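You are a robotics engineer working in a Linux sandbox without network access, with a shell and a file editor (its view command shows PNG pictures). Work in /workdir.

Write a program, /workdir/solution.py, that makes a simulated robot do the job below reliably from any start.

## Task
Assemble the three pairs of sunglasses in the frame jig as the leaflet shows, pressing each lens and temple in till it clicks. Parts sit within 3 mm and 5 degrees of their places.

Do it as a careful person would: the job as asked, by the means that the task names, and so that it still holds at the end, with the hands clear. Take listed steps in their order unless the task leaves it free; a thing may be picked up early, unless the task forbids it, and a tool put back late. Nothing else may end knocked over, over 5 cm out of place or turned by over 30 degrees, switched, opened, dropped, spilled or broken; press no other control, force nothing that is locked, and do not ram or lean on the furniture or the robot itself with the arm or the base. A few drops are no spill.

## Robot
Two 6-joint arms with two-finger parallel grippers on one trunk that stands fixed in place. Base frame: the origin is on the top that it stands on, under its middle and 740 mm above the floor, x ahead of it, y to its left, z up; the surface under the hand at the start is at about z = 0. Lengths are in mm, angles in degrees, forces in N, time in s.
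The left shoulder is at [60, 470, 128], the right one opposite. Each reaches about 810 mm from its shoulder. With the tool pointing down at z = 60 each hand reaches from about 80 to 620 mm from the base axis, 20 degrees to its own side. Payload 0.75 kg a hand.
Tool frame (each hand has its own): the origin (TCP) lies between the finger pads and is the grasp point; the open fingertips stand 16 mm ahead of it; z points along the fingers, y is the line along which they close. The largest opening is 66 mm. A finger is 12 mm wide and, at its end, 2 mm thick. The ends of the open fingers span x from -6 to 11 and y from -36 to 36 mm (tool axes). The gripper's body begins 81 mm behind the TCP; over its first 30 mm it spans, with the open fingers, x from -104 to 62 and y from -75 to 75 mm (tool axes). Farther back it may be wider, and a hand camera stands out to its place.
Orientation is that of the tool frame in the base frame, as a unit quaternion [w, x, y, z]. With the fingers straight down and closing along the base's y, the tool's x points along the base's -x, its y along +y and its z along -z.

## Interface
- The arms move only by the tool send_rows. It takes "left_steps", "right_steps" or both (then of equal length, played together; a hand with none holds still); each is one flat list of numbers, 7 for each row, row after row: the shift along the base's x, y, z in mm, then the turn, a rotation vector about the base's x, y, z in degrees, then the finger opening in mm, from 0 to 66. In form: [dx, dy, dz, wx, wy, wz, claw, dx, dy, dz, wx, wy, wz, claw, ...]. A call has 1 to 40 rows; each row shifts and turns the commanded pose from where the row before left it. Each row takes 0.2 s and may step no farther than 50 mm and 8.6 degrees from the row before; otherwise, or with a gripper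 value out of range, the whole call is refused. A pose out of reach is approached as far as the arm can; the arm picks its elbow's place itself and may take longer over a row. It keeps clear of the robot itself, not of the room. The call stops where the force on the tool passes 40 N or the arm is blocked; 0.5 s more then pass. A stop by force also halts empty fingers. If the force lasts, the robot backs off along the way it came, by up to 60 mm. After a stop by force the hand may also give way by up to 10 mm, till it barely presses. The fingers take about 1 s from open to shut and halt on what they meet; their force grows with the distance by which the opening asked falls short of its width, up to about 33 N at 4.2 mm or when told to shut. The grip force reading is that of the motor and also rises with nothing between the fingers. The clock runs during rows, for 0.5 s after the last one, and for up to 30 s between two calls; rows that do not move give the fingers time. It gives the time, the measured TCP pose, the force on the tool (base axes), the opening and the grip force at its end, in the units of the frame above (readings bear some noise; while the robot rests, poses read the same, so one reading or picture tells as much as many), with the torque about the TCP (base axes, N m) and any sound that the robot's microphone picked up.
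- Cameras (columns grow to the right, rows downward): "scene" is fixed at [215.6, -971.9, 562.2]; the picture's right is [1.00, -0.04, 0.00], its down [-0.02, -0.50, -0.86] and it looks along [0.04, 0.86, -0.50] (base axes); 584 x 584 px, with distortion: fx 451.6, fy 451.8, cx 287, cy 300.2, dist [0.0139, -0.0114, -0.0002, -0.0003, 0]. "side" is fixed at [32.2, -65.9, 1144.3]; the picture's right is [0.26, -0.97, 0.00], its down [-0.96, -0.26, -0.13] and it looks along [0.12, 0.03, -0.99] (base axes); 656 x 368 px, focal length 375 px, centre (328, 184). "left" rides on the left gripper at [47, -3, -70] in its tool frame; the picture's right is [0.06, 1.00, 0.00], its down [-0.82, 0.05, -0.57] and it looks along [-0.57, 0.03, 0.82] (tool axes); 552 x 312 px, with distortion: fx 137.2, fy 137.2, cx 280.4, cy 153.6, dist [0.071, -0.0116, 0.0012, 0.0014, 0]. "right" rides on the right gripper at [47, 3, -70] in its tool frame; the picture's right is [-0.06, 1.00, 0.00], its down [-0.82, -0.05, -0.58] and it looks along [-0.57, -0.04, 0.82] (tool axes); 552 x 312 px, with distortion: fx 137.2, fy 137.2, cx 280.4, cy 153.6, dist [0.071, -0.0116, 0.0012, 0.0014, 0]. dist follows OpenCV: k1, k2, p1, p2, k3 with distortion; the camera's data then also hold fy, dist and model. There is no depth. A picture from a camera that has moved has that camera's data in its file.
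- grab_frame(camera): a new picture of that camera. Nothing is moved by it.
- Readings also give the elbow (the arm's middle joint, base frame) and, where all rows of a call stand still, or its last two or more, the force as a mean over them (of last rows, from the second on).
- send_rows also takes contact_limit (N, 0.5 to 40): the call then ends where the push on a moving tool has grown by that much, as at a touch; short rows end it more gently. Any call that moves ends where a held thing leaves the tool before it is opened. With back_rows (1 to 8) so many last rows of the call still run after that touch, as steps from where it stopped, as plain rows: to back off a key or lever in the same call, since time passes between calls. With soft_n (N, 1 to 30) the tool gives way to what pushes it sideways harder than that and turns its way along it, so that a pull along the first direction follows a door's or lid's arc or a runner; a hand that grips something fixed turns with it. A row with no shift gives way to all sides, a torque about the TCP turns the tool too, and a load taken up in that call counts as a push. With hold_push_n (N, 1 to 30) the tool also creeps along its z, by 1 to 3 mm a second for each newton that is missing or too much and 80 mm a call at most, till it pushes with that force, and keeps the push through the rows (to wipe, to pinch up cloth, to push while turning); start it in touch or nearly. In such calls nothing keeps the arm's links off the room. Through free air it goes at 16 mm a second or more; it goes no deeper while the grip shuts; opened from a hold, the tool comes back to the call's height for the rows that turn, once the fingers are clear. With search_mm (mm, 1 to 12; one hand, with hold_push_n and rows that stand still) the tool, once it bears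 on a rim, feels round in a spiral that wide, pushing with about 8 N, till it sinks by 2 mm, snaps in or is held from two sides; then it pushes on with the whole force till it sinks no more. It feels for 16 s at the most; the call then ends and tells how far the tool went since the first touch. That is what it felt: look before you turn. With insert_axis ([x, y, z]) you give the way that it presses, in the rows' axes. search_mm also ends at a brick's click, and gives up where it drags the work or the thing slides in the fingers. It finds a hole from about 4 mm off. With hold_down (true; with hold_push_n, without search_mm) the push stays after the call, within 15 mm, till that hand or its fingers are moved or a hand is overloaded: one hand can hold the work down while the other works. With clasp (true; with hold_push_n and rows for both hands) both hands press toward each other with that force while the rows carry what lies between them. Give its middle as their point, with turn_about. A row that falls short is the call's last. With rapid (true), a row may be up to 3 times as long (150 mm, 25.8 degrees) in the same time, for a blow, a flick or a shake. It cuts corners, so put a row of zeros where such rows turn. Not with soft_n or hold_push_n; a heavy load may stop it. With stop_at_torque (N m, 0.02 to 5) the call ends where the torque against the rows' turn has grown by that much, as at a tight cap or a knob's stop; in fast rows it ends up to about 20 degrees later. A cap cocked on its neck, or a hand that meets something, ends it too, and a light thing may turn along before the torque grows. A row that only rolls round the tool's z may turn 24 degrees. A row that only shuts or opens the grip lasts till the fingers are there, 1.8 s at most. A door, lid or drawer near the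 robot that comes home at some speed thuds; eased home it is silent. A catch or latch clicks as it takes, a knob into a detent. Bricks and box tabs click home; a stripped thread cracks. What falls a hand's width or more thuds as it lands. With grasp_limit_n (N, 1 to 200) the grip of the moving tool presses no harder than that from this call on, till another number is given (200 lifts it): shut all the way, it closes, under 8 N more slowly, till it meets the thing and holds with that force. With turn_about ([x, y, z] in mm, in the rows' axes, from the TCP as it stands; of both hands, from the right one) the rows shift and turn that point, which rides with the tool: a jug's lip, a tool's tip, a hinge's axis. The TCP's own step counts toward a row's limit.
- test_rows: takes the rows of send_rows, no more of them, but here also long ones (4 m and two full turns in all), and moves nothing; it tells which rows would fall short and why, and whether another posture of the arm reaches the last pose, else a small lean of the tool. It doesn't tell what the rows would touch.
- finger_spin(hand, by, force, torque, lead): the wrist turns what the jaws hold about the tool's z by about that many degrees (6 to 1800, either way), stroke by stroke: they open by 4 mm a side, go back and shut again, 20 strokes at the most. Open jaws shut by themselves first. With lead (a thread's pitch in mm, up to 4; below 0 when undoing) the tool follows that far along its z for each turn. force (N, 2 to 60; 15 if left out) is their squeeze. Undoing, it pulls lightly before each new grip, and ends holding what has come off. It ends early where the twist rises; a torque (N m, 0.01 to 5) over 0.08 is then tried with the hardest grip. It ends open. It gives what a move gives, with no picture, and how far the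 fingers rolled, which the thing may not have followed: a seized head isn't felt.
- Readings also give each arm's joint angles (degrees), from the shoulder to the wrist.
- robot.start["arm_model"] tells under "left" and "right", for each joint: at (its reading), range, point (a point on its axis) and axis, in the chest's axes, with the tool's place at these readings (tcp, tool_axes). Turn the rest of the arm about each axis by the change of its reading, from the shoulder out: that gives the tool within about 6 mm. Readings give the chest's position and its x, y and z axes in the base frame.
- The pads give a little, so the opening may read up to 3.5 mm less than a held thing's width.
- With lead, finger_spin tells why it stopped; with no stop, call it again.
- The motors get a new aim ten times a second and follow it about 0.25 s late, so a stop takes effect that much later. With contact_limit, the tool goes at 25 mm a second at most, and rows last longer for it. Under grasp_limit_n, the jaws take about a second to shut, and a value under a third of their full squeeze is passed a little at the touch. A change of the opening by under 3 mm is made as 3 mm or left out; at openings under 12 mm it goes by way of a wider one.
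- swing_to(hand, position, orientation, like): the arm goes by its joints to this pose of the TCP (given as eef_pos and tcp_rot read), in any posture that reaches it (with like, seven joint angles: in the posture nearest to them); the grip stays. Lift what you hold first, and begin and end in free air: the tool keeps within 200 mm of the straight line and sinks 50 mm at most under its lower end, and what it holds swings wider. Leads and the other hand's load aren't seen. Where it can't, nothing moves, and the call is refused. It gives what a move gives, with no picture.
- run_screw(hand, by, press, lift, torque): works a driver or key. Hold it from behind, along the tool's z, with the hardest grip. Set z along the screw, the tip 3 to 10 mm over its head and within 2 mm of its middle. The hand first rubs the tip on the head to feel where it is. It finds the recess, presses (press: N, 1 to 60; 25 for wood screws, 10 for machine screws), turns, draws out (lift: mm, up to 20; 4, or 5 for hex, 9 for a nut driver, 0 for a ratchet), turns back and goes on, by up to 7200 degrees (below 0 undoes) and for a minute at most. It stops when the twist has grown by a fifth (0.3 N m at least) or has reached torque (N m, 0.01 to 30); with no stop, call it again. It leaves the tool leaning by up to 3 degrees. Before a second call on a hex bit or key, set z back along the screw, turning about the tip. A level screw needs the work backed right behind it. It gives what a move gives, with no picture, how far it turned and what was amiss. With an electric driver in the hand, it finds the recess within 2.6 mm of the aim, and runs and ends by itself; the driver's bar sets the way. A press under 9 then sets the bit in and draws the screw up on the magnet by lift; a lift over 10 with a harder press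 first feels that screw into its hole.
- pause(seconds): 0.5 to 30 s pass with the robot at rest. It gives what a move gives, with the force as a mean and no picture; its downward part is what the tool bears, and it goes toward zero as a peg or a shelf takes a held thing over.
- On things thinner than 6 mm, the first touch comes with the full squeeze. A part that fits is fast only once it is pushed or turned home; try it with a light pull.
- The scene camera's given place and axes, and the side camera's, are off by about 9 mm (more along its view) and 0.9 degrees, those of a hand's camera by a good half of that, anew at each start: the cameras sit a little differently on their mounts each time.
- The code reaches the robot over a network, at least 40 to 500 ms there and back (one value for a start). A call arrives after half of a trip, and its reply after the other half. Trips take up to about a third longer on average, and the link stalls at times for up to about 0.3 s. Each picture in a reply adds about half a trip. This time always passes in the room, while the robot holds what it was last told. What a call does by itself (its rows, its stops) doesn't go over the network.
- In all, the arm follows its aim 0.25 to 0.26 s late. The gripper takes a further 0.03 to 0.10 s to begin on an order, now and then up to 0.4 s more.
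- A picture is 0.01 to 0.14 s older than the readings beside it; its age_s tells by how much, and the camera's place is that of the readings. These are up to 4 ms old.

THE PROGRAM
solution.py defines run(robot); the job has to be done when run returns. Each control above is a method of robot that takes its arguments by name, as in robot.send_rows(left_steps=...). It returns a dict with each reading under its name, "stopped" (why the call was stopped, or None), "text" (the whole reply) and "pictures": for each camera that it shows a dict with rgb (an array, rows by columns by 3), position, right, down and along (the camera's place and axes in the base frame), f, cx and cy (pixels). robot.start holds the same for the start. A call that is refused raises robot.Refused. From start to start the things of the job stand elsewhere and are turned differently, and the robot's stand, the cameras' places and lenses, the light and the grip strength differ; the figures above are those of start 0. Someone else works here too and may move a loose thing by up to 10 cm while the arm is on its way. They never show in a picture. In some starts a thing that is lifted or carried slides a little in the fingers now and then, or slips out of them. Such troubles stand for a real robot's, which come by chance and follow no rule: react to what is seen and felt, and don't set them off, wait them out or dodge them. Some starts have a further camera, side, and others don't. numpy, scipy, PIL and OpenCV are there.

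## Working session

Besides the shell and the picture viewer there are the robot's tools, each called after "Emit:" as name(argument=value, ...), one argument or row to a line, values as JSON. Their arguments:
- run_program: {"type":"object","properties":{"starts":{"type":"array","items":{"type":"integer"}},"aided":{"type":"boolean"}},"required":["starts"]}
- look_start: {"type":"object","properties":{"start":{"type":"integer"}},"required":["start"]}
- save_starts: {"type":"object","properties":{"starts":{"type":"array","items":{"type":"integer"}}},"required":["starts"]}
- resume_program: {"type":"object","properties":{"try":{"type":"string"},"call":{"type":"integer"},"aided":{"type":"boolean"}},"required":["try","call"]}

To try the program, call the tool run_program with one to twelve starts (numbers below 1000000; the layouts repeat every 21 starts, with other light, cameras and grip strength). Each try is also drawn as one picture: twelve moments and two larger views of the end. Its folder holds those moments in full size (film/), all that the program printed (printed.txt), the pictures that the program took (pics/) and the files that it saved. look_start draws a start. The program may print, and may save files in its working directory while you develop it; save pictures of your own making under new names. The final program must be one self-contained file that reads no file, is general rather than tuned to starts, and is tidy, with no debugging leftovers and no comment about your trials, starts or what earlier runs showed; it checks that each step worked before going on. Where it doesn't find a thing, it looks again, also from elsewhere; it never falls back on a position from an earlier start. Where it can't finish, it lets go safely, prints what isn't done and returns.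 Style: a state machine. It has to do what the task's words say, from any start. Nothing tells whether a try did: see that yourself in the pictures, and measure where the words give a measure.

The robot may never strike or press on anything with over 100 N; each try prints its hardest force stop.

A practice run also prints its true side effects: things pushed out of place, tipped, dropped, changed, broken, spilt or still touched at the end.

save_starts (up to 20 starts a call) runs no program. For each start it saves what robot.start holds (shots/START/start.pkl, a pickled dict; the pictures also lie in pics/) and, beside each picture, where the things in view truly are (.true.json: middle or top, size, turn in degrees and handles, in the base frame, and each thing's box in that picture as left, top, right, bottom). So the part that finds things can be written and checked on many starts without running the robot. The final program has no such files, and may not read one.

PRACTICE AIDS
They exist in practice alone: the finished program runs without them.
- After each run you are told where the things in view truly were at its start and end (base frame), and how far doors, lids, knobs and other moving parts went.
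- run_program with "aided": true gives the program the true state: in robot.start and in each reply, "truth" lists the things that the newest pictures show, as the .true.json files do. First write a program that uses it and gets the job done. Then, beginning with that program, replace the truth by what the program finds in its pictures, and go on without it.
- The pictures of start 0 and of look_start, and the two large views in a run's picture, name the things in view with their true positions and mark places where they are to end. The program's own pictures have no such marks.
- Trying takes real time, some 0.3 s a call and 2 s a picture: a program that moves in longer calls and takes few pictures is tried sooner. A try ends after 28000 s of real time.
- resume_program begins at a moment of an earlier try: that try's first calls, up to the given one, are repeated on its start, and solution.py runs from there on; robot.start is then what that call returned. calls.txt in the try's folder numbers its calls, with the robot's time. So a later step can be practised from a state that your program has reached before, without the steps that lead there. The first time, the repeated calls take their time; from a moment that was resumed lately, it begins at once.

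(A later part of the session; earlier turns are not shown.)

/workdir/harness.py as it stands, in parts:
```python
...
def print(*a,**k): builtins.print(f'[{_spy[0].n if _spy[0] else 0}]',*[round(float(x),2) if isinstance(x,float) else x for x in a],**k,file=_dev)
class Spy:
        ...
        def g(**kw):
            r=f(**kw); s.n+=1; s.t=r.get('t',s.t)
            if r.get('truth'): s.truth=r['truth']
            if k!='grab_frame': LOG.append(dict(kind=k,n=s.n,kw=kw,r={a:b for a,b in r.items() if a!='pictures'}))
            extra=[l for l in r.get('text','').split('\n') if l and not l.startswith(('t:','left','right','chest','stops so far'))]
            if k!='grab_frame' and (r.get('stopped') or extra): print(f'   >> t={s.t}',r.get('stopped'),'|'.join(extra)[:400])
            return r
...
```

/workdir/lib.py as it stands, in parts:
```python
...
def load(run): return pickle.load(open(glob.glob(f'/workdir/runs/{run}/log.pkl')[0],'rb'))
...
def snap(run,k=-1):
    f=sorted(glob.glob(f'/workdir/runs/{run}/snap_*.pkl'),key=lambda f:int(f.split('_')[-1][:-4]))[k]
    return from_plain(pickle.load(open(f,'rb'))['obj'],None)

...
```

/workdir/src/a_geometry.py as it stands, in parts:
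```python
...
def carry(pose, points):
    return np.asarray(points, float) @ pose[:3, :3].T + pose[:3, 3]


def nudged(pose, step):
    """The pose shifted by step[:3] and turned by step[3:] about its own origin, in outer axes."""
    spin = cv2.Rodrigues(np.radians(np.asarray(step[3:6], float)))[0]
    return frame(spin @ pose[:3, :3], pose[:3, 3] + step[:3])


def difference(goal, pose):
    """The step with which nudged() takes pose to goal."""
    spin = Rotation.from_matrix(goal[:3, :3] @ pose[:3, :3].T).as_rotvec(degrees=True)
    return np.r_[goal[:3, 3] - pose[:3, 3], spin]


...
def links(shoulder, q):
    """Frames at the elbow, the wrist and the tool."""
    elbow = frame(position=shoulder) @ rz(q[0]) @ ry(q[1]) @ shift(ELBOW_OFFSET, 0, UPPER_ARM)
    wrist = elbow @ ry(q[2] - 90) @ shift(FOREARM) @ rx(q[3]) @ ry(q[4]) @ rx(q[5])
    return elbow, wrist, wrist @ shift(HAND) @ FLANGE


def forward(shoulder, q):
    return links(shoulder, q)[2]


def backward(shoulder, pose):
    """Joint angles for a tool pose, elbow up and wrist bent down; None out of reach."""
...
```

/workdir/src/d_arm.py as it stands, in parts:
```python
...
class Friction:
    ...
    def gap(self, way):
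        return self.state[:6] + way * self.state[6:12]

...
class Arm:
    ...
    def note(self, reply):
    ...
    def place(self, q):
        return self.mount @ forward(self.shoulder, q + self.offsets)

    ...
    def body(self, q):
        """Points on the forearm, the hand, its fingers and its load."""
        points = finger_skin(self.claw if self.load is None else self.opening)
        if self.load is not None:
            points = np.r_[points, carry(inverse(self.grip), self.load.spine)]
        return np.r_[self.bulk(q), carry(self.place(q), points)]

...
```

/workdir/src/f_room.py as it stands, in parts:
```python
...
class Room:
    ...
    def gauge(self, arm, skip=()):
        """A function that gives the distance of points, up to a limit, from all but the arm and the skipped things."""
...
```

View /workdir/start0/pics/000_scene.png

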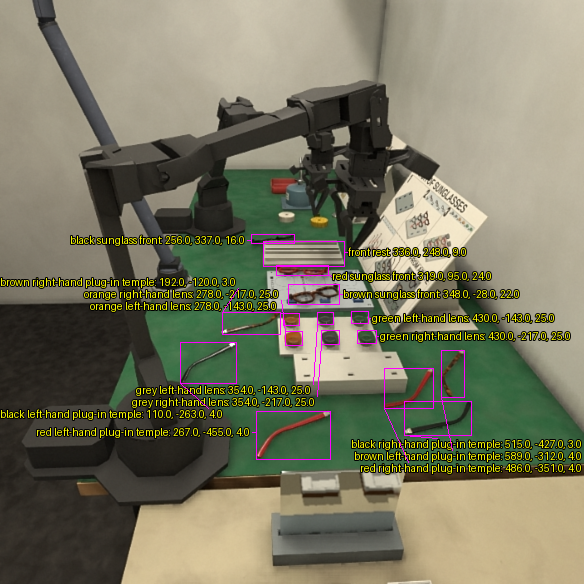

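```bash
cd /workdir; cat > t31.py <<'E'
from lib import *
for k,ns in ((0,(69,71)),(2,(89,)),(4,(79,107)),(6,(97,)),(1,(81,83,85))):
    run=f'033_start{k}'; room=snap(run,0); L,R=room.arms; R.other=L; L.other=R
    log=load(run); print('==',k,{n:np.round(difference(p,np.eye(4)),0) for n,(p,_) in room.fixtures.items()})
    for n in ns:
        i=[j for j,e in enumerate(log) if e['n']==n]
        if not i: print('no',n); continue
        i=i[0]; e=log[i]; prev=log[i-1]
        R.note(prev['r']); q0=R.q; R.note(e['r']); q1=R.q
        rows=np.reshape(e['kw']['right_steps'],(-1,7))
        print(n,'rows',len(rows),'q0',q0,'q1',q1,'dt',e['r']['t']-prev['r']['t'],'force',e['r']['right_force'],e['r']['right_joint angles'])
        P=forward(R.shoulder,q0+R.friction.gap(0)); g=room.gauge(R)
        for r in rows:
            P=nudged(P,r[:6]); q=backward(R.shoulder,P); B=R.body(q); d=g(B); el,wr,tool=links(R.shoulder,q)
            print('    ',q,'tcp',R.place(q)[:3,3],'wrist',carry(R.mount,wr[:3,3]),'clear',round(d.min(),1),B[d.argmin()])
E
python t31.py
```

```text
== 0 {'jig': array([0., 0., 0., 0., 0., 0.]), 'leaflet': array([141.,  20.,   0.,  -0.,  22.,   1.]), 'rest': array([-20., 229.,   0.,   0.,  -0.,  -1.]), 'tray': array([  -1., -199.,    0.,    0.,   -0.,    0.]), 'holder': array([  20., -342.,    0.,   -0.,    0.,    0.])}
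69 rows 37 q0 [ 21.79   9.98 130.34 -55.44  69.98 141.44] q1 [ -36.83   19.05  110.52   34.25   88.32 -145.93] dt 8.100000000000009 force [-6.9, 11.6, 18.5] [-36.8, 19.1, 0.0, 110.5, 34.2, 88.2, -146.0]
     [ 21.94   3.73 129.41 -55.21  69.79 141.53] tcp [  11.32 -535.56   89.42] wrist [ -15.23 -385.35  220.24] clear 30.0 [ -80.35 -478.41  174.14]
     [ 20.14   3.87 128.76 -52.37  70.39 132.74] tcp [   5.28 -541.18   86.61] wrist [  -9.53 -393.27  221.98] clear 30.0 [ -76.98 -487.68  182.62]
     [ 18.33   4.03 128.11 -49.54  71.01 123.96] tcp [  -0.74 -546.06   83.89] wrist [  -4.03 -401.45  223.67] clear 30.0 [ -72.55 -497.26  190.22]
     [ 16.52   4.2  127.45 -46.72  71.65 115.2 ] tcp [  -6.66 -550.21   81.28] wrist [   1.26 -409.88  225.31] clear 30.0 [ -67.21 -507.17  196.72]
     [ 14.71   4.39 126.79 -43.91  72.3  106.45] tcp [ -12.42 -553.66   78.8 ] wrist [   6.32 -418.55  226.9 ] clear 30.0 [ -61.09 -517.44  201.95]
     [ 12.9    4.59 126.13 -41.11  72.96  97.72] tcp [ -17.97 -556.43   76.47] wrist [  11.13 -427.46  228.43] clear 30.0 [ -54.36 -528.02  205.75]
     [ 11.09   4.8  125.47 -38.33  73.64  89.02] tcp [ -23.24 -558.57   74.3 ] wrist [  15.67 -436.58  229.89] clear 30.0 [ -47.21 -538.82  208.02]
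     [  9.29   5.03 124.81 -35.57  74.32  80.33] tcp [ -28.18 -560.1    72.31] wrist [  19.93 -445.9   231.3 ] clear 30.0 [ -39.79 -549.72  208.7 ]
     [  7.49   5.26 124.16 -32.82  75.01  71.65] tcp [ -32.75 -561.09   70.52] wrist [  23.89 -455.4   232.64] clear 28.7 [ -19.93 -546.76   35.86]
     [  5.7    5.5  123.51 -30.09  75.7   63.  ] tcp [ -36.89 -561.57   68.94] wrist [  27.54 -465.06  233.94] clear 28.1 [ -22.85 -548.44   35.32]
     [  3.91   5.75 122.87 -27.38  76.39  54.36] tcp [ -40.56 -561.6    67.6 ] wrist [  30.87 -474.87  235.19] clear 27.6 [ -27.3  -547.06   34.26]
     [  2.14   5.99 122.23 -24.69  77.07  45.74] tcp [ -43.74 -561.23   66.5 ] wrist [  33.87 -484.8   236.4 ] clear 28.8 [ -33.71 -543.07   33.81]
     [  0.38   6.24 121.6  -22.01  77.75  37.13] tcp [ -46.39 -560.52   65.65] wrist [  36.52 -494.84  237.59] clear 30.0 [  -3.19 -599.19  190.09]
     [ -1.37   6.49 120.97 -19.35  78.43  28.53] tcp [ -48.49 -559.53   65.09] wrist [  38.83 -504.96  238.77] clear 30.0 [   3.55 -606.71  183.03]
     [ -3.11   6.73 120.35 -16.7   79.09  19.94] tcp [ -50.02 -558.33   64.81] wrist [  40.79 -515.16  239.95] clear 30.0 [  10.09 -613.05  175.44]
     [ -4.84   6.96 119.74 -14.07  79.73  11.36] tcp [ -50.96 -556.98   64.83] wrist [  42.39 -525.42  241.14] clear 30.0 [  16.46 -618.11  167.61]
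     [ -6.56   7.19 119.13 -11.45  80.37   2.78] tcp [ -51.31 -555.54   65.16] wrist [  43.63 -535.72  242.36] clear 30.0 [  22.7  -621.84  159.89]
     [ -8.27   7.41 118.53  -8.84  80.98  -5.79] tcp [ -51.07 -554.08   65.82] wrist [  44.52 -546.07  243.62] clear 30.0 [  28.89 -624.25  152.59]
     [ -9.97   7.61 117.94  -6.24  81.58 -14.36] tcp [ -50.24 -552.66   66.82] wrist [  45.04 -556.44  244.93] clear 30.0 [  35.05 -625.4   146.06]
     [-11.67   7.8  117.35  -3.65  82.16 -22.93] tcp [ -48.84 -551.34   68.16] wrist [  45.19 -566.84  246.31] clear 30.0 [  41.23 -625.4   140.6 ]
     [-13.36   7.98 116.76  -1.06  82.73 -31.5 ] tcp [ -46.88 -550.2    69.85] wrist [  44.98 -577.26  247.75] clear 30.0 [  47.43 -624.42  136.5 ]
     [-15.04   8.14 116.18   1.53  83.27 -40.07] tcp [ -44.38 -549.28   71.9 ] wrist [  44.39 -587.69  249.28] clear 30.0 [  53.62 -622.66  134.01]
     [-16.73   8.28 115.61   4.11  83.79 -48.64] tcp [ -41.37 -548.65   74.33] wrist [  43.42 -598.14  250.89] clear 30.0 [  59.74 -620.36  133.32]
     [-18.41   8.41 115.03   6.69  84.29 -57.22] tcp [ -37.89 -548.37   77.12] wrist [  42.07 -608.6   252.59] clear 30.0 [  65.69 -617.77  134.57]
     [-20.1    8.53 114.47   9.28  84.77 -65.81] tcp [ -33.98 -548.49   80.3 ] wrist [  40.32 -619.07  254.37] clear 30.0 [  71.34 -615.15  137.83]
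     [-21.8    8.63 113.9   11.87  85.23 -74.4 ] tcp [ -29.67 -549.05   83.86] wrist [  38.17 -629.55  256.23] clear 30.0 [  76.52 -612.76  143.12]
     [-23.51   8.71 113.35  14.47  85.67 -82.99] tcp [ -25.01 -550.11   87.8 ] wrist [  35.62 -640.03  258.16] clear 30.0 [  81.03 -610.84  150.37]
     [-25.22   8.78 112.8   17.08  86.1  -91.6 ] tcp [ -20.06 -551.71   92.14] wrist [  32.65 -650.5   260.15] clear 30.0 [  84.65 -609.58  159.45]
     [ -26.95    8.85  112.25   19.69   86.5  -100.22] tcp [ -14.88 -553.88   96.86] wrist [  29.25 -660.96  262.2 ] clear 30.0 [  87.18 -609.16  170.17]
     [ -28.68    8.9   111.72   22.33   86.89 -108.85] tcp [  -9.51 -556.65  101.96] wrist [  25.43 -671.39  264.28] clear 30.0 [  88.39 -609.69  182.26]
     [ -30.43    8.94  111.19   24.97   87.27 -117.49] tcp [  -4.04 -560.05  107.45] wrist [  21.18 -681.79  266.38] clear 30.0 [  88.09 -611.23  195.42]
     [ -32.2     8.98  110.67   27.63   87.63 -126.14] tcp [   1.5  -564.11  113.31] wrist [  16.5  -692.13  268.49] clear 30.0 [  86.12 -613.81  209.3 ]
     [ -33.98    9.02  110.16   30.31   87.99 -134.81] tcp [   7.01 -568.83  119.55] wrist [  11.38 -702.4   270.59] clear 30.0 [  82.37 -617.38  223.53]
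     [ -35.77    9.05  109.66   33.01   88.34 -143.5 ] tcp [  12.45 -574.23  126.16] wrist [   5.84 -712.59  272.67] clear 30.0 [  76.77 -621.86  237.7 ]
     [ -35.8    15.35  109.77   33.09   88.37 -143.58] tcp [  10.29 -572.59   93.97] wrist [  16.27 -720.5   230.85] clear 30.0 [  84.09 -627.42  195.91]
     [ -35.82   21.64  109.89   33.17   88.39 -143.67] tcp [   5.28 -568.8    62.27] wrist [  22.94 -725.55  187.84] clear 30.0 [  87.67 -630.13  153.36]
     [ -35.82   21.64  109.89   33.17   88.39 -143.67] tcp [   5.28 -568.8    62.27] wrist [  22.94 -725.55  187.84] clear 30.0 [  87.67 -630.13  153.36]
71 rows 6 q0 [ -36.83   19.05  110.52   34.25   88.32 -145.93] q1 [ -20.29    5.4   123.28   17.3    63.28 -125.17] dt 1.8999999999999915 force [8.7, -3.0, -0.8] [-20.3, 5.5, 0.0, 123.3, 17.3, 63.2, -125.2]
     [ -33.34   14.88  112.38   30.7    83.58 -141.8 ] tcp [   6.64 -564.11   76.35] wrist [  18.32 -702.11  222.84] clear 30.0 [  84.09 -611.18  179.46]
     [ -29.91   11.25  114.8    27.1    78.75 -137.66] tcp [   4.32 -556.47   74.31] wrist [  18.18 -676.17  235.91] clear 30.0 [  82.87 -590.53  181.62]
     [ -26.49    7.64  117.24   23.52   73.9  -133.51] tcp [   2.69 -550.34   73.43] wrist [  15.54 -650.75  247.72] clear 30.0 [  80.37 -571.59  184.61]
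     [ -23.06    4.04  119.7    19.94   69.04 -129.33] tcp [   2.   -545.29   73.9 ] wrist [  10.54 -626.14  258.27] clear 30.0 [  76.85 -554.11  188.64]
     [ -19.65    0.47  122.18   16.37   64.15 -125.11] tcp [   2.37 -540.81   75.84] wrist [   3.35 -602.59  267.56] clear 30.0 [  72.46 -537.81  193.84]
     [ -19.65    0.47  122.18   16.37   64.15 -125.11] tcp [   2.37 -540.81   75.84] wrist [   3.35 -602.59  267.56] clear 30.0 [  72.46 -537.81  193.84]
== 2 {'jig': array([0., 0., 0., 0., 0., 0.]), 'leaflet': array([159.,   2.,   0.,  -0.,  22.,   1.]), 'rest': array([-41., 254.,   0.,   0.,  -0.,  -7.]), 'tray': array([  -1., -200.,    0.,   -0.,   -0.,   -0.]), 'holder': array([  20., -343.,    0.,   -0.,   -0.,    0.])}
89 rows 22 q0 [13.57 59.66 28.59  0.9  91.05 20.88] q1 [13.33 59.15 27.98  0.43 91.8  22.4 ] dt 1.5999999999999943 force [2.4, 0.2, 1.5] [13.3, 59.2, 0.0, 28.0, 0.5, 91.8, 22.4]
     [13.73 54.3  29.52  1.01 90.4  20.48] tcp [ 283.45 -346.16   87.3 ] wrist [ 268.81 -352.56  287.14] clear 30.0 [ 294.98 -428.05  196.88]
     [13.93 49.7  30.71  1.02 89.85 20.16] tcp [ 283.13 -344.    128.41] wrist [ 255.23 -353.85  326.69] clear 30.0 [ 288.1  -427.61  237.18]
     [14.14 45.15 31.8   1.04 89.37 19.84] tcp [ 280.05 -342.49  169.42] wrist [ 239.04 -355.82  365.2 ] clear 30.0 [ 278.53 -427.82  276.95]
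     [14.36 40.64 32.79  1.04 88.94 19.52] tcp [ 274.21 -341.62  210.14] wrist [ 220.31 -358.47  402.49] clear 30.0 [ 266.31 -428.69  315.98]
     [14.59 36.17 33.7   1.04 88.55 19.21] tcp [ 265.65 -341.44  250.37] wrist [ 199.14 -361.82  438.39] clear 30.0 [ 251.51 -430.25  354.09]
     [14.84 31.73 34.53  1.03 88.21 18.9 ] tcp [ 254.42 -341.95  289.92] wrist [ 175.64 -365.86  472.72] clear 30.0 [ 234.2 -432.5  391.1]
     [17.72 29.34 40.13  0.96 86.55 17.97] tcp [ 238.5  -317.39  280.71] wrist [ 165.72 -343.49  465.68] clear 30.0 [ 226.52 -407.49  383.6 ]
     [20.62 26.54 46.57  0.89 84.46 17.03] tcp [ 219.33 -294.85  270.09] wrist [ 152.6  -322.57  457.1 ] clear 30.0 [ 215.53 -383.85  374.54]
     [23.51 23.52 53.45  0.83 82.14 16.1 ] tcp [ 197.11 -274.69  258.12] wrist [ 136.46 -303.47  447.04] clear 30.0 [ 201.4  -361.95  364.  ]
     [26.41 20.39 60.6   0.76 79.67 15.17] tcp [ 172.12 -257.24  244.87] wrist [ 117.52 -286.54  435.56] clear 30.0 [ 184.35 -342.15  352.05]
     [29.31 17.18 67.92  0.7  77.1  14.23] tcp [ 144.65 -242.82  230.44] wrist [  96.04 -272.08  422.76] clear 30.0 [ 164.63 -324.75  338.77]
     [32.23 13.94 75.34  0.64 74.47 13.31] tcp [ 115.06 -231.69  214.9 ] wrist [  72.32 -260.38  408.7 ] clear 30.0 [ 142.53 -310.04  324.23]
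     [35.15 10.69 82.83  0.58 71.78 12.39] tcp [  83.7  -224.08  198.35] wrist [  46.67 -251.67  393.48] clear 30.0 [ 118.37 -298.27  308.53]
     [38.08  7.43 90.37  0.52 69.04 11.47] tcp [  50.98 -220.18  180.88] wrist [  19.47 -246.17  377.2 ] clear 30.0 [  92.51 -289.66  291.75]
     [41.02  4.18 97.95  0.46 66.26 10.57] tcp [  17.32 -220.13  162.59] wrist [  -8.92 -244.04  359.95] clear 30.0 [  65.33 -284.37  274.01]
     [ 43.97   0.95 105.56   0.41  63.42   9.68] tcp [ -16.86 -224.03  143.58] wrist [ -38.09 -245.38  341.83] clear 30.0 [  37.21 -282.52  255.38]
     [ 46.95  -2.23 113.19   0.36  60.52   8.81] tcp [ -51.09 -231.91  123.95] wrist [ -67.63 -250.28  322.95] clear 30.0 [   8.57 -284.2   235.99]
     [ 49.95  -5.36 120.83   0.32  57.56   7.95] tcp [ -84.94 -243.77  103.82] wrist [ -97.13 -258.74  303.42] clear 30.0 [ -20.18 -289.42  215.93]
     [ 52.99  -8.41 128.48   0.28  54.5    7.13] tcp [-117.95 -259.55   83.29] wrist [-126.16 -270.74  283.33] clear 30.0 [ -48.62 -298.17  195.31]
     [ 56.07 -11.34 136.14   0.26  51.31   6.34] tcp [-149.68 -279.13   62.47] wrist [-154.31 -286.19  262.81] clear 30.0 [ -76.35 -310.38  174.24]
     [ 59.23 -14.09 143.8    0.25  47.94   5.61] tcp [-179.7  -302.34   41.48] wrist [-181.19 -304.97  241.96] clear 24.3 [-157.13 -330.04   24.33]
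     [ 59.23 -14.09 143.8    0.25  47.94   5.61] tcp [-179.7  -302.34   41.48] wrist [-181.19 -304.97  241.96] clear 24.3 [-157.13 -330.04   24.33]
== 4 {'jig': array([0., 0., 0., 0., 0., 0.]), 'leaflet': array([150.,   8.,   0.,  -0.,  22.,   1.]), 'rest': array([-74., 228.,   0.,   0.,  -0.,  -7.]), 'tray': array([  -1., -200.,    0.,    0.,   -0.,   -0.]), 'holder': array([  78., -371.,   -0.,   -0.,    0.,    1.])}
79 rows 10 q0 [ -26.2    35.94   83.89   30.4   105.94 -152.88] q1 [ -39.19   14.89  121.49   60.11   69.8  -135.73] dt 2.700000000000003 force [6.7, -5.4, -4.4] [-39.2, 14.9, 0.0, 121.5, 60.1, 69.7, -135.8]
     [ -27.7    32.77   87.95   33.73  102.02 -150.93] tcp [  55.34 -556.63   65.78] wrist [ 119.61 -696.79  194.9 ] clear 30.0 [ 150.4  -585.21  160.61]
     [ -29.16   30.23   92.2    37.03   98.02 -148.96] tcp [  54.48 -553.94   67.01] wrist [ 101.15 -700.57  196.45] clear 30.0 [ 144.42 -592.81  163.16]
     [ -30.63   27.69   96.45   40.32   94.02 -146.98] tcp [  53.76 -551.96   68.36] wrist [  82.23 -703.25  197.69] clear 30.0 [ 137.72 -600.84  165.35]
     [ -32.1    25.15  100.71   43.61   90.02 -145.01] tcp [  53.   -550.83   69.72] wrist [  62.89 -704.79  198.61] clear 30.0 [ 130.14 -609.27  167.08]
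     [ -33.58   22.61  104.97   46.89   86.02 -143.03] tcp [  52.03 -550.66   70.93] wrist [  43.23 -705.19  199.21] clear 30.0 [ 121.51 -618.09  168.25]
     [ -35.06   20.06  109.24   50.16   82.02 -141.05] tcp [  50.61 -551.5    71.86] wrist [  23.32 -704.42  199.47] clear 30.0 [ 111.64 -627.19  168.77]
     [ -36.54   17.51  113.51   53.42   78.01 -139.07] tcp [  48.53 -553.38   72.36] wrist [   3.23 -702.48  199.39] clear 30.0 [ 100.38 -636.47  168.56]
     [ -38.02   14.96  117.79   56.68   74.   -137.08] tcp [  45.55 -556.25   72.3 ] wrist [ -16.96 -699.37  198.96] clear 30.0 [  87.57 -645.76  167.53]
     [ -39.51   12.4   122.07   59.92   69.99 -135.09] tcp [  41.42 -560.03   71.56] wrist [ -37.18 -695.09  198.16] clear 30.0 [  73.07 -654.86  165.65]
     [ -39.51   12.4   122.07   59.92   69.99 -135.09] tcp [  41.42 -560.03   71.56] wrist [ -37.18 -695.09  198.16] clear 30.0 [  73.07 -654.86  165.65]
107 rows 24 q0 [ 92.82   1.85 141.53 -25.84  82.17 154.34] q1 [ 76.57  32.98 122.93 -20.62 107.62 151.49] dt 2.3000000000000114 force [2.0, 5.3, 6.6] [76.5, 33.0, 0.0, 123.0, -20.6, 107.6, 151.5]
     [ 89.38   7.03 138.12 -24.53  85.87 152.63] tcp [-205.52 -350.08   58.27] wrist [-302.32 -218.07  172.36] clear 30.0 [-304.73 -334.58  151.88]
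     [ 86.26  12.95 134.9  -23.61  89.76 151.88] tcp [-200.65 -351.9    55.65] wrist [-286.91 -200.74  153.11] clear 29.7 [-168.14 -342.76   34.91]
     [ 83.3   18.85 131.69 -22.93  93.85 151.97] tcp [-195.76 -353.21   52.95] wrist [-270.65 -185.96  131.58] clear 18.6 [-228.87 -276.67   18.59]
     [ 80.4   24.62 128.47 -22.37  98.08 152.82] tcp [-190.9  -354.01   50.2 ] wrist [-253.43 -173.95  108.51] clear 7.0 [-217.03 -279.28    6.96]
     [ 77.48  30.18 125.24 -21.82 102.43 154.39] tcp [-186.11 -354.29   47.38] wrist [-235.18 -164.83   84.7 ] clear -4.2 [-204.81 -282.7    -4.21]
     [ 74.47  35.43 122.01 -21.18 106.85 156.68] tcp [-181.44 -354.06   44.5 ] wrist [-215.83 -158.6    60.96] clear -14.6 [-192.25 -286.8   -14.63]
     [ 71.35  40.31 118.79 -20.33 111.28 159.71] tcp [-176.95 -353.29   41.56] wrist [-195.41 -155.15   38.07] clear -25.1 [-182.37 -259.59  -25.11]
     [ 68.09  44.74 115.59 -19.14 115.64 163.5 ] tcp [-172.69 -351.99   38.57] wrist [-173.97 -154.27   16.76] clear -36.3 [-166.71 -264.69  -36.25]
     [ 64.71  48.66 112.45 -17.48 119.82 168.09] tcp [-168.72 -350.13   35.5 ] wrist [-151.69 -155.67   -2.31] clear -45.6 [-150.91 -270.39  -45.62]
     [ 61.25  52.02 109.39 -15.23 123.68 173.54] tcp [-165.09 -347.67   32.35] wrist [-128.79 -159.02  -18.57] clear -57.9 [-154.8 -140.7  -57.9]
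     [ 57.77  54.77 106.46 -12.26 127.06 179.85] tcp [-161.82 -344.59   29.09] wrist [-105.59 -163.95  -31.58] clear -74.1 [-127.33 -146.48  -74.11]
     [  54.34   56.9   103.73   -8.56  129.77 -173.04] tcp [-158.94 -340.87   25.7 ] wrist [ -82.48 -170.08  -41.01] clear -86.3 [ -99.57 -153.75  -86.31]
     [  51.04   58.39  101.25   -4.17  131.65 -165.28] tcp [-156.43 -336.49   22.17] wrist [ -59.93 -177.06  -46.67] clear -94.2 [ -72.03 -162.1   -94.22]
     [  47.94   59.25   99.1     0.71  132.53 -157.15] tcp [-154.29 -331.47   18.47] wrist [ -38.44 -184.57  -48.54] clear -97.7 [ -45.29 -171.16  -97.73]
< truncated lines 98-107 >
...   33.91   97.88 -113.47] tcp [-154.73 -263.34  -20.74] wrist [  32.31 -251.92   50.49] clear -68.7 [ -98.09 -245.52  -68.73]
== 6 {'jig': array([0., 0., 0., 0., 0., 0.]), 'leaflet': array([159.,  20.,   0.,  -0.,  22.,   2.]), 'rest': array([  4., 244.,   0.,   0.,   0.,  15.]), 'tray': array([  -0., -200.,    0.,    0.,   -0.,    0.]), 'holder': array([  20., -343.,    0.,   -0.,    0.,    0.])}
97 rows 18 q0 [ 22.15 -11.41 142.2   17.85  73.24  39.3 ] q1 [ 32.63  18.97 123.83  18.65  92.81  70.53] dt 2.9000000000000057 force [9.0, 6.4, 2.9] [32.6, 18.9, 0.0, 123.9, 18.7, 92.8, 70.5]
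     [ 24.18  -5.2  138.67  17.48  76.73  43.04] tcp [-177.62 -379.9    56.3 ] wrist [ -70.92 -381.36  226.47] clear 30.0 [-118.56 -461.62  149.46]
     [ 26.13   0.83 135.73  17.13  80.07  47.33] tcp [-179.71 -375.71   51.66] wrist [ -56.62 -364.42  210.  ] clear 23.5 [-178.48 -345.74   27.17]
     [ 27.88   6.34 132.89  16.91  83.23  52.04] tcp [-181.01 -371.35   47.32] wrist [ -44.72 -348.38  193.1 ] clear 16.4 [-181.4  -343.84   20.08]
     [ 29.41  11.3  130.16  16.88  86.17  57.16] tcp [-181.58 -366.62   43.31] wrist [ -34.88 -333.68  176.55] clear 8.7 [ -82.64 -309.22   42.28]
     [ 30.7   15.66 127.58  17.08  88.85  62.64] tcp [-181.48 -361.3    39.67] wrist [ -26.73 -320.53  161.11] clear 0.8 [ -80.97 -304.84   31.51]
     [ 31.79  19.4  125.15  17.56  91.2   68.45] tcp [-180.83 -355.19   36.42] wrist [ -19.94 -308.93  147.46] clear -1.3 [ -66.89 -304.25   23.64]
     [ 32.71  22.49 122.9   18.33  93.16  74.56] tcp [-179.77 -348.11   33.59] wrist [ -14.27 -298.73  136.19] clear -9.2 [ -68.41 -312.92   24.8 ]
     [ 33.52  24.9  120.86  19.4   94.65  80.89] tcp [-178.47 -339.89   31.22] wrist [  -9.59 -289.67  127.72] clear -9.6 [-113.92 -326.88   -9.65]
     [ 34.28  26.64 119.05  20.79  95.62  87.37] tcp [-177.12 -330.4    29.32] wrist [  -5.95 -281.4   122.33] clear -12.0 [-111.81 -324.82  -12.02]
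     [ 35.06  27.72 117.49  22.47  96.    93.9 ] tcp [-175.94 -319.52   27.93] wrist [  -3.5  -273.6   120.14] clear -12.4 [-109.8  -321.36  -12.4 ]
     [ 35.93  28.17 116.24  24.42  95.74 100.39] tcp [-175.19 -307.2    27.07] wrist [  -2.53 -265.97  121.07] clear -11.6 [-174.51 -304.64  -11.55]
     [ 36.95  28.03 115.3   26.6   94.81 106.73] tcp [-175.13 -293.4    26.78] wrist [  -3.41 -258.32  124.88] clear -11.9 [-172.92 -293.28  -11.87]
     [ 38.17  27.35 114.71  29.    93.18 112.8 ] tcp [-176.03 -278.14   27.08] wrist [  -6.51 -250.54  131.2 ] clear -11.7 [-173.63 -270.1   -11.65]
     [ 39.65  26.18 114.51  31.59  90.84 118.53] tcp [-178.17 -261.48   28.  ] wrist [ -12.2  -242.65  139.5 ] clear -10.8 [-173.35 -255.04  -10.81]
     [ 41.43  24.61 114.69  34.37  87.81 123.83] tcp [-181.86 -243.52   29.56] wrist [ -20.8  -234.74  149.18] clear -9.1 [-174.6  -238.33   -9.05]
     [ 43.53  22.71 115.27  37.36  84.1  128.63] tcp [-187.37 -224.41   31.8 ] wrist [ -32.5  -227.    159.58] clear -6.4 [-177.76 -220.12   -6.41]
     [ 45.99  20.56 116.24  40.64  79.73 132.85] tcp [-194.98 -204.35   34.74] wrist [ -47.41 -219.62  170.  ] clear -2.9 [-183.16 -200.6    -2.9 ]
     [ 45.99  20.56 116.24  40.64  79.73 132.85] tcp [-194.98 -204.35   34.74] wrist [ -47.41 -219.62  170.  ] clear -2.9 [-183.16 -200.6    -2.9 ]
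== 1 {'jig': array([0., 0., 0., 0., 0., 0.]), 'leaflet': array([177.,   2.,   0.,   0.,  22.,  -1.]), 'rest': array([ 27., 258.,   0.,   0.,  -0.,  17.]), 'tray': array([   1., -199.,    0.,    0.,   -0.,    0.]), 'holder': array([  22., -341.,    0.,   -0.,    0.,    0.])}
81 rows 33 q0 [ 16.06 -18.58 147.22   7.49  60.71 -87.82] q1 [   7.43   -3.83  140.44   15.08   75.13 -112.98] dt 2.1000000000000227 force [-6.4, 0.1, -0.5] [7.5, -3.8, 0.0, 140.4, 15.1, 75.1, -113.0]
     [ 12.41 -14.59 144.75  10.73  65.29 -96.55] tcp [-144.17 -371.56   49.93] wrist [ -90.83 -396.22  239.78] clear 17.7 [-114.1  -369.22   24.22]
     [   9.72   -9.8   142.53   13.01   69.82 -104.11] tcp [-147.97 -371.45   48.98] wrist [ -72.49 -403.05  230.11] clear 14.4 [-121.11 -365.7    20.41]
     [   7.8    -4.96  140.43   14.63   74.11 -110.96] tcp [-151.63 -370.85   48.13] wrist [ -55.62 -408.34  218.09] clear 14.1 [ -86.69 -369.55   44.9 ]
     [   6.57   -0.17  138.42   15.8    78.15 -117.36] tcp [-155.12 -369.79   47.41] wrist [ -40.41 -411.77  204.25] clear 5.9 [ -79.21 -372.51   39.75]
     [   5.96    4.49  136.52   16.62   81.96 -123.5 ] tcp [-158.38 -368.32   46.84] wrist [ -26.98 -413.08  189.17] clear 5.8 [ -83.51 -364.72   32.4 ]
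     [   5.91    8.93  134.7    17.17   85.52 -129.52] tcp [-161.39 -366.46   46.42] wrist [ -15.36 -412.04  173.46] clear 2.7 [ -76.78 -359.54   36.72]
     [   6.38   13.09  132.97   17.5    88.86 -135.53] tcp [-164.1  -364.26   46.17] wrist [  -5.53 -408.55  157.75] clear -0.1 [ -63.05 -340.52   33.89]
     [   7.32   16.89  131.31   17.62   91.97 -141.58] tcp [-166.48 -361.77   46.1 ] wrist [   2.57 -402.59  142.67] clear -4.3 [ -68.67 -328.76   29.68]
     [   8.69   20.28  129.72   17.56   94.83 -147.74] tcp [-168.5  -359.02   46.21] wrist [   9.04 -394.23  128.82] clear -4.2 [ -62.03 -320.53   29.79]
     [  10.45   23.2   128.2    17.3    97.44 -154.01] tcp [-170.13 -356.05   46.5 ] wrist [  13.99 -383.64  116.76] clear -5.0 [ -68.22 -307.12   29.03]
     [  12.52   25.61  126.74   16.85   99.76 -160.4 ] tcp [-171.35 -352.91   46.99] wrist [  17.55 -371.11  106.96] clear -16.2 [ -60.72 -361.26   16.2 ]
     [  14.83   27.45  125.36   16.21  101.76 -166.89] tcp [-172.13 -349.64   47.65] wrist [  19.82 -356.97   99.82] clear -14.1 [ -63.29 -358.87   14.05]
     [  17.33   28.71  124.07   15.38  103.4  -173.43] tcp [-172.45 -346.27   48.5 ] wrist [  20.88 -341.64   95.64] clear -12.2 [ -64.69 -328.15   12.22]
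     [  19.92   29.37  122.88   14.38  104.65 -179.97] tcp [-172.31 -342.82   49.53] wrist [  20.81 -325.6    94.62] clear -12.0 [ -65.72 -325.09   12.31]
     [ 22.53  29.44 121.82  13.21 105.45 173.56] tcp [-171.68 -339.34   50.75] wrist [  19.62 -309.33   96.83] clear -12.1 [ -64.73 -321.43   12.06]
     [ 25.11  28.94 120.9   11.9  105.79 167.23] tcp [-170.58 -335.85   52.15] wrist [  17.31 -293.35  102.22] clear -8.6 [ -53.24 -371.3    25.42]
     [ 27.59  27.89 120.16  10.49 105.65 161.12] tcp [-169.   -332.38   53.73] wrist [  13.83 -278.14  110.62] clear -13.1 [ -62.46 -357.95   20.87]
     [ 29.94  26.33 119.62   8.99 105.03 155.29] tcp [-166.96 -328.96   55.52] wrist [   9.12 -264.16  121.77] clear -11.2 [ -58.02 -341.06   22.78]
     [ 32.15  24.3  119.32   7.43 103.91 149.79] tcp [-164.47 -325.61   57.5 ] wrist [   3.09 -251.8   135.28] clear -9.0 [ -65.31 -331.72   25.02]
     [ 34.21  21.84 119.27   5.83 102.32 144.66] tcp [-161.55 -322.38   59.7 ] wrist [  -4.33 -241.41  150.69] clear -3.2 [ -61.3  -316.12   30.79]
     [ 36.12  19.   119.51   4.17 100.27 139.93] tcp [-158.22 -319.3    62.1 ] wrist [ -13.23 -233.23  167.46] clear 4.7 [ -57.97 -301.15   38.73]
     [ 37.91  15.81 120.05   2.47  97.77 135.62] tcp [-154.51 -316.4    64.72] wrist [ -23.65 -227.44  185.01] clear 11.9 [ -86.54 -294.21   37.98]
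     [ 39.59  12.33 120.92   0.68  94.85 131.75] tcp [-150.45 -313.72   67.56] wrist [ -35.62 -224.1   202.71] clear 19.7 [ -91.21 -296.01   47.4 ]
     [ 41.21   8.6  122.11  -1.21  91.54 128.34] tcp [-146.08 -311.3    70.62] wrist [ -49.1  -223.23  219.94] clear 26.9 [ -96.15 -292.63   51.73]
     [ 36.59  10.4  120.81   1.13  91.34 129.57] tcp [-135.6  -313.4    66.04] wrist [ -26.4  -239.54  214.59] clear 14.0 [ -84.03 -300.82   46.56]
     [ 31.93  12.15 119.64   3.47  91.12 130.83] tcp [-124.94 -316.84   61.37] wrist [  -5.21 -258.62  208.71] clear 4.9 [ -81.33 -313.75   37.43]
     [ 27.25  13.86 118.62   5.8   90.88 132.12] tcp [-114.25 -321.66   56.58] wrist [  14.11 -280.33  202.31] clear -2.1 [ -70.98 -323.85   31.95]
     [ 22.53  15.53 117.74   8.12  90.59 133.42] tcp [-103.74 -327.9    51.65] wrist [  31.19 -304.45  195.38] clear -7.8 [ -69.91 -336.03   23.17]
     [ 17.78  17.15 117.03  10.42  90.26 134.73] tcp [ -93.57 -335.57   46.54] wrist [  45.7  -330.74  187.92] clear -16.2 [ -61.55 -347.69   17.4 ]
     [ 13.    18.74 116.47  12.7   89.86 136.05] tcp [ -83.95 -344.63   41.25] wrist [  57.35 -358.89  179.94] clear -16.7 [ -36.41 -363.73   17.31]
     [  8.18  20.29 116.09  14.94  89.39 137.36] tcp [ -75.07 -355.05   35.75] wrist [  65.85 -388.57  171.46] clear -11.6 [ -45.18 -369.55   14.85]
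     [  3.32  21.8  115.87  17.14  88.85 138.66] tcp [ -67.12 -366.73   30.03] wrist [  70.99 -419.38  162.51] clear -6.5 [ -61.35 -380.87   -6.54]
     [  3.32  21.8  115.87  17.14  88.85 138.66] tcp [ -67.12 -366.73   30.03] wrist [  70.99 -419.38  162.51] clear -6.5 [ -61.35 -380.87   -6.54]
83 rows 40 q0 [   7.43   -3.83  140.44   15.08   75.13 -112.98] q1 [  4.65  20.19 137.75  25.55  98.92 -80.02] dt 5.899999999999977 force [3.0, 0.6, 3.2] [4.7, 20.2, 0.0, 137.8, 25.6, 98.9, -80.0]
     [  11.66   -5.16  139.8    15.03   76.11 -116.11] tcp [-158.56 -359.75   53.65] wrist [ -56.54 -391.74  221.24] clear 19.7 [ -82.27 -356.9    53.2 ]
     [  15.77   -6.    139.36   14.97   77.19 -119.3 ] tcp [-164.27 -349.83   58.7 ] wrist [ -60.64 -374.59  226.54] clear 27.7 [ -88.91 -337.61   59.36]
     [  19.68   -6.98  138.96   14.92   78.27 -122.65] tcp [-170.55 -340.77   64.06] wrist [ -66.14 -358.75  232.28] clear 30.0 [ -84.27 -275.81  148.81]
     [  23.38   -8.08  138.6    14.91   79.36 -126.14] tcp [-177.28 -332.6    69.7 ] wrist [ -72.77 -344.37  238.42] clear 30.0 [-100.11 -261.05  157.85]
     [  26.84   -9.3   138.26   14.93   80.46 -129.79] tcp [-184.36 -325.35   75.64] wrist [ -80.29 -331.58  244.94] clear 30.0 [-116.8  -248.81  167.41]
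     [  30.08  -10.61  137.95   15.     81.58 -133.59] tcp [-191.68 -319.02   81.86] wrist [ -88.42 -320.42  251.78] clear 28.5 [-216.21 -363.36  140.49]
     [  33.06  -12.01  137.65   15.11   82.74 -137.56] tcp [-199.11 -313.6    88.36] wrist [ -96.88 -310.93  258.9 ] clear 27.0 [-218.59 -363.06  144.74]
     [  35.77  -13.47  137.36   15.29   83.95 -141.7 ] tcp [-206.56 -309.07   95.12] wrist [-105.41 -303.1   266.25] clear 25.8 [-220.41 -363.02  149.  ]
     [  38.21  -14.97  137.05   15.53   85.21 -146.02] tcp [-213.91 -305.4   102.15] wrist [-113.76 -296.86  273.78] clear 24.9 [-221.66 -363.15  153.24]
     [  36.84  -11.    135.94   15.84   87.74 -141.65] tcp [-213.77 -308.25   99.41] wrist [-100.04 -293.47  261.95] clear 26.8 [-221.9  -360.6   155.96]
     [  35.31   -7.19  135.03   16.26   90.06 -137.3 ] tcp [-213.59 -311.15   96.73] wrist [ -86.91 -292.21  248.96] clear 29.5 [-221.46 -357.61  158.25]
     [  33.6    -3.55  134.32   16.77   92.17 -132.91] tcp [-213.37 -314.09   94.11] wrist [ -74.55 -293.15  235.12] clear 30.0 [-142.46 -222.23  167.45]
     [  31.74   -0.1   133.8    17.37   94.06 -128.46] tcp [-213.12 -317.07   91.55] wrist [ -63.15 -296.32  220.74] clear 29.6 [-223.83 -356.1    94.84]
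     [  29.7     3.14  133.48   18.04   95.7  -123.94] tcp [-212.82 -320.07   89.06] wrist [ -52.87 -301.7   206.13] clear 27.2 [-226.49 -357.57   96.57]
     [  27.5     6.16  133.35   18.78   97.1  -119.32] tcp [-212.48 -323.11   86.64] wrist [ -43.88 -309.21  191.61] clear 25.3 [-224.84 -360.47  101.85]
     [  25.12    8.94  133.41   19.57   98.23 -114.6 ] tcp [-212.09 -326.17   84.28] wrist [ -36.29 -318.74  177.5 ] clear 24.2 [-226.59 -360.79  103.54]
     [  22.57   11.45  133.64   20.41   99.1  -109.75] tcp [-211.64 -329.24   81.97] wrist [ -30.2  -330.11  164.09] clear 21.1 [ -91.24 -313.67   50.31]
     [  19.85   13.68  134.05   21.28   99.68 -104.79] tcp [-211.13 -332.34   79.73] wrist [ -25.7  -343.13  151.66] clear 11.8 [ -78.1  -331.8    45.83]
     [ 16.95  15.6  134.61  22.17  99.99 -99.71] tcp [-210.56 -335.45   77.55] wrist [ -22.84 -357.56  140.46] clear 3.9 [ -80.3  -350.55   36.9 ]
     [ 13.88  17.2  135.33  23.06 100.   -94.52] tcp [-209.92 -338.59   75.42] wrist [ -21.66 -373.11  130.71] clear 5.0 [ -82.76 -355.27   33.91]
     [ 10.65  18.44 136.19  23.94  99.73 -89.22] tcp [-209.21 -341.75   73.34] wrist [ -22.15 -389.49  122.58] clear 1.4 [ -77.74 -330.89   35.36]
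     [  7.28  19.31 137.18  24.8   99.18 -83.83] tcp [-208.44 -344.93   71.32] wrist [ -24.3  -406.39  116.21] clear 1.0 [ -78.76 -350.43   26.61]
     [  3.79  19.79 138.29  25.61  98.36 -78.37] tcp [-207.6  -348.15   69.34] wrist [ -28.06 -423.47  111.7 ] clear 3.8 [ -81.52 -370.39   19.8 ]
     [  0.2   19.85 139.51  26.38  97.29 -72.85] tcp [-206.7  -351.4    67.42] wrist [ -33.36 -440.39  109.09] clear -0.4 [-125.24 -374.74    6.23]
     [ -3.45  19.48 140.84  27.09  95.98 -67.29] tcp [-205.74 -354.69   65.55] wrist [ -40.11 -456.82  108.4 ] clear 2.3 [-125.22 -406.84    8.91]
     [ -7.12  18.66 142.25  27.73  94.46 -61.7 ] tcp [-204.73 -358.02   63.73] wrist [ -48.19 -472.45  109.57] clear -1.9 [ -64.66 -344.93   32.13]
     [-10.77  17.38 143.74  28.31  92.77 -56.11] tcp [-203.68 -361.39   61.98] wrist [ -57.47 -486.95  112.54] clear -9.4 [ -64.48 -365.57   24.62]
     [-14.34  15.65 145.3   28.81  90.94 -50.51] tcp [-202.58 -364.79   60.28] wrist [ -67.8  -500.04  117.16] clear -2.1 [ -63.57 -378.54   31.86]
     [-17.81  13.44 146.91  29.26  89.   -44.91] tcp [-201.45 -368.22   58.65] wrist [ -79.   -511.47  123.29] clear 4.2 [-192.69 -405.02   17.16]
     [-21.1   10.78 148.57  29.64  87.   -39.29] tcp [-200.3  -371.68   57.09] wrist [ -90.91 -521.01  130.73] clear 4.9 [-196.86 -412.56   18.75]
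     [-24.19   7.67 150.27  29.97  84.95 -33.64] tcp [-199.12 -375.15   55.6 ] wrist [-103.31 -528.49  139.25] clear 6.0 [-195.63 -429.37   19.8 ]
     [-27.     4.11 151.98  30.24  82.9  -27.92] tcp [-197.92 -378.63   54.19] wrist [-116.02 -533.75  148.63] clear 3.1 [-233.9  -445.95   55.21]
     [-29.5    0.12 153.69  30.46  80.87 -22.07] tcp [-196.71 -382.1    52.86] wrist [-128.83 -536.7   158.59] clear -2.5 [-239.52 -444.86   60.33]
     [-31.61  -4.29 155.4   30.62  78.87 -16.03] tcp [-195.47 -385.54   51.61] wrist [-141.53 -537.29  168.88] clear -8.1 [-244.9  -474.71   74.65]
     [-33.26  -9.1  157.07  30.71  76.92  -9.7 ] tcp [-194.2  -388.95   50.45] wrist [-153.9  -535.53  179.22] clear -15.5 [-252.29 -478.02   92.63]
     [-34.36 -14.26 158.69  30.68  75.    -2.95] tcp [-192.91 -392.3    49.37] wrist [-165.75 -531.45  189.35] clear -22.5 [-259.3  -470.83   99.5 ]
     [-34.75 -19.75 160.23  30.49  73.09   4.4 ] tcp [-191.59 -395.58   48.38] wrist [-176.88 -525.15  199.  ] clear -28.2 [-265.1  -462.12  105.42]
     [-34.26 -25.49 161.65  30.05  71.13  12.58] tcp [-190.23 -398.74   47.47] wrist [-187.1  -516.76  207.96] clear -32.6 [-269.57 -452.11  110.26]
     [-32.6  -31.35 162.94  29.21  69.01  21.89] tcp [-188.83 -401.77   46.63] wrist [-196.22 -506.47  215.98] clear -36.2 [-273.18 -448.89  126.66]
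     [-29.41 -37.12 164.04  27.72  66.58  32.8 ] tcp [-187.39 -404.6    45.87] wrist [-204.1  -494.49  222.89] clear -38.4 [-275.43 -435.88  129.6 ]
no 85
```

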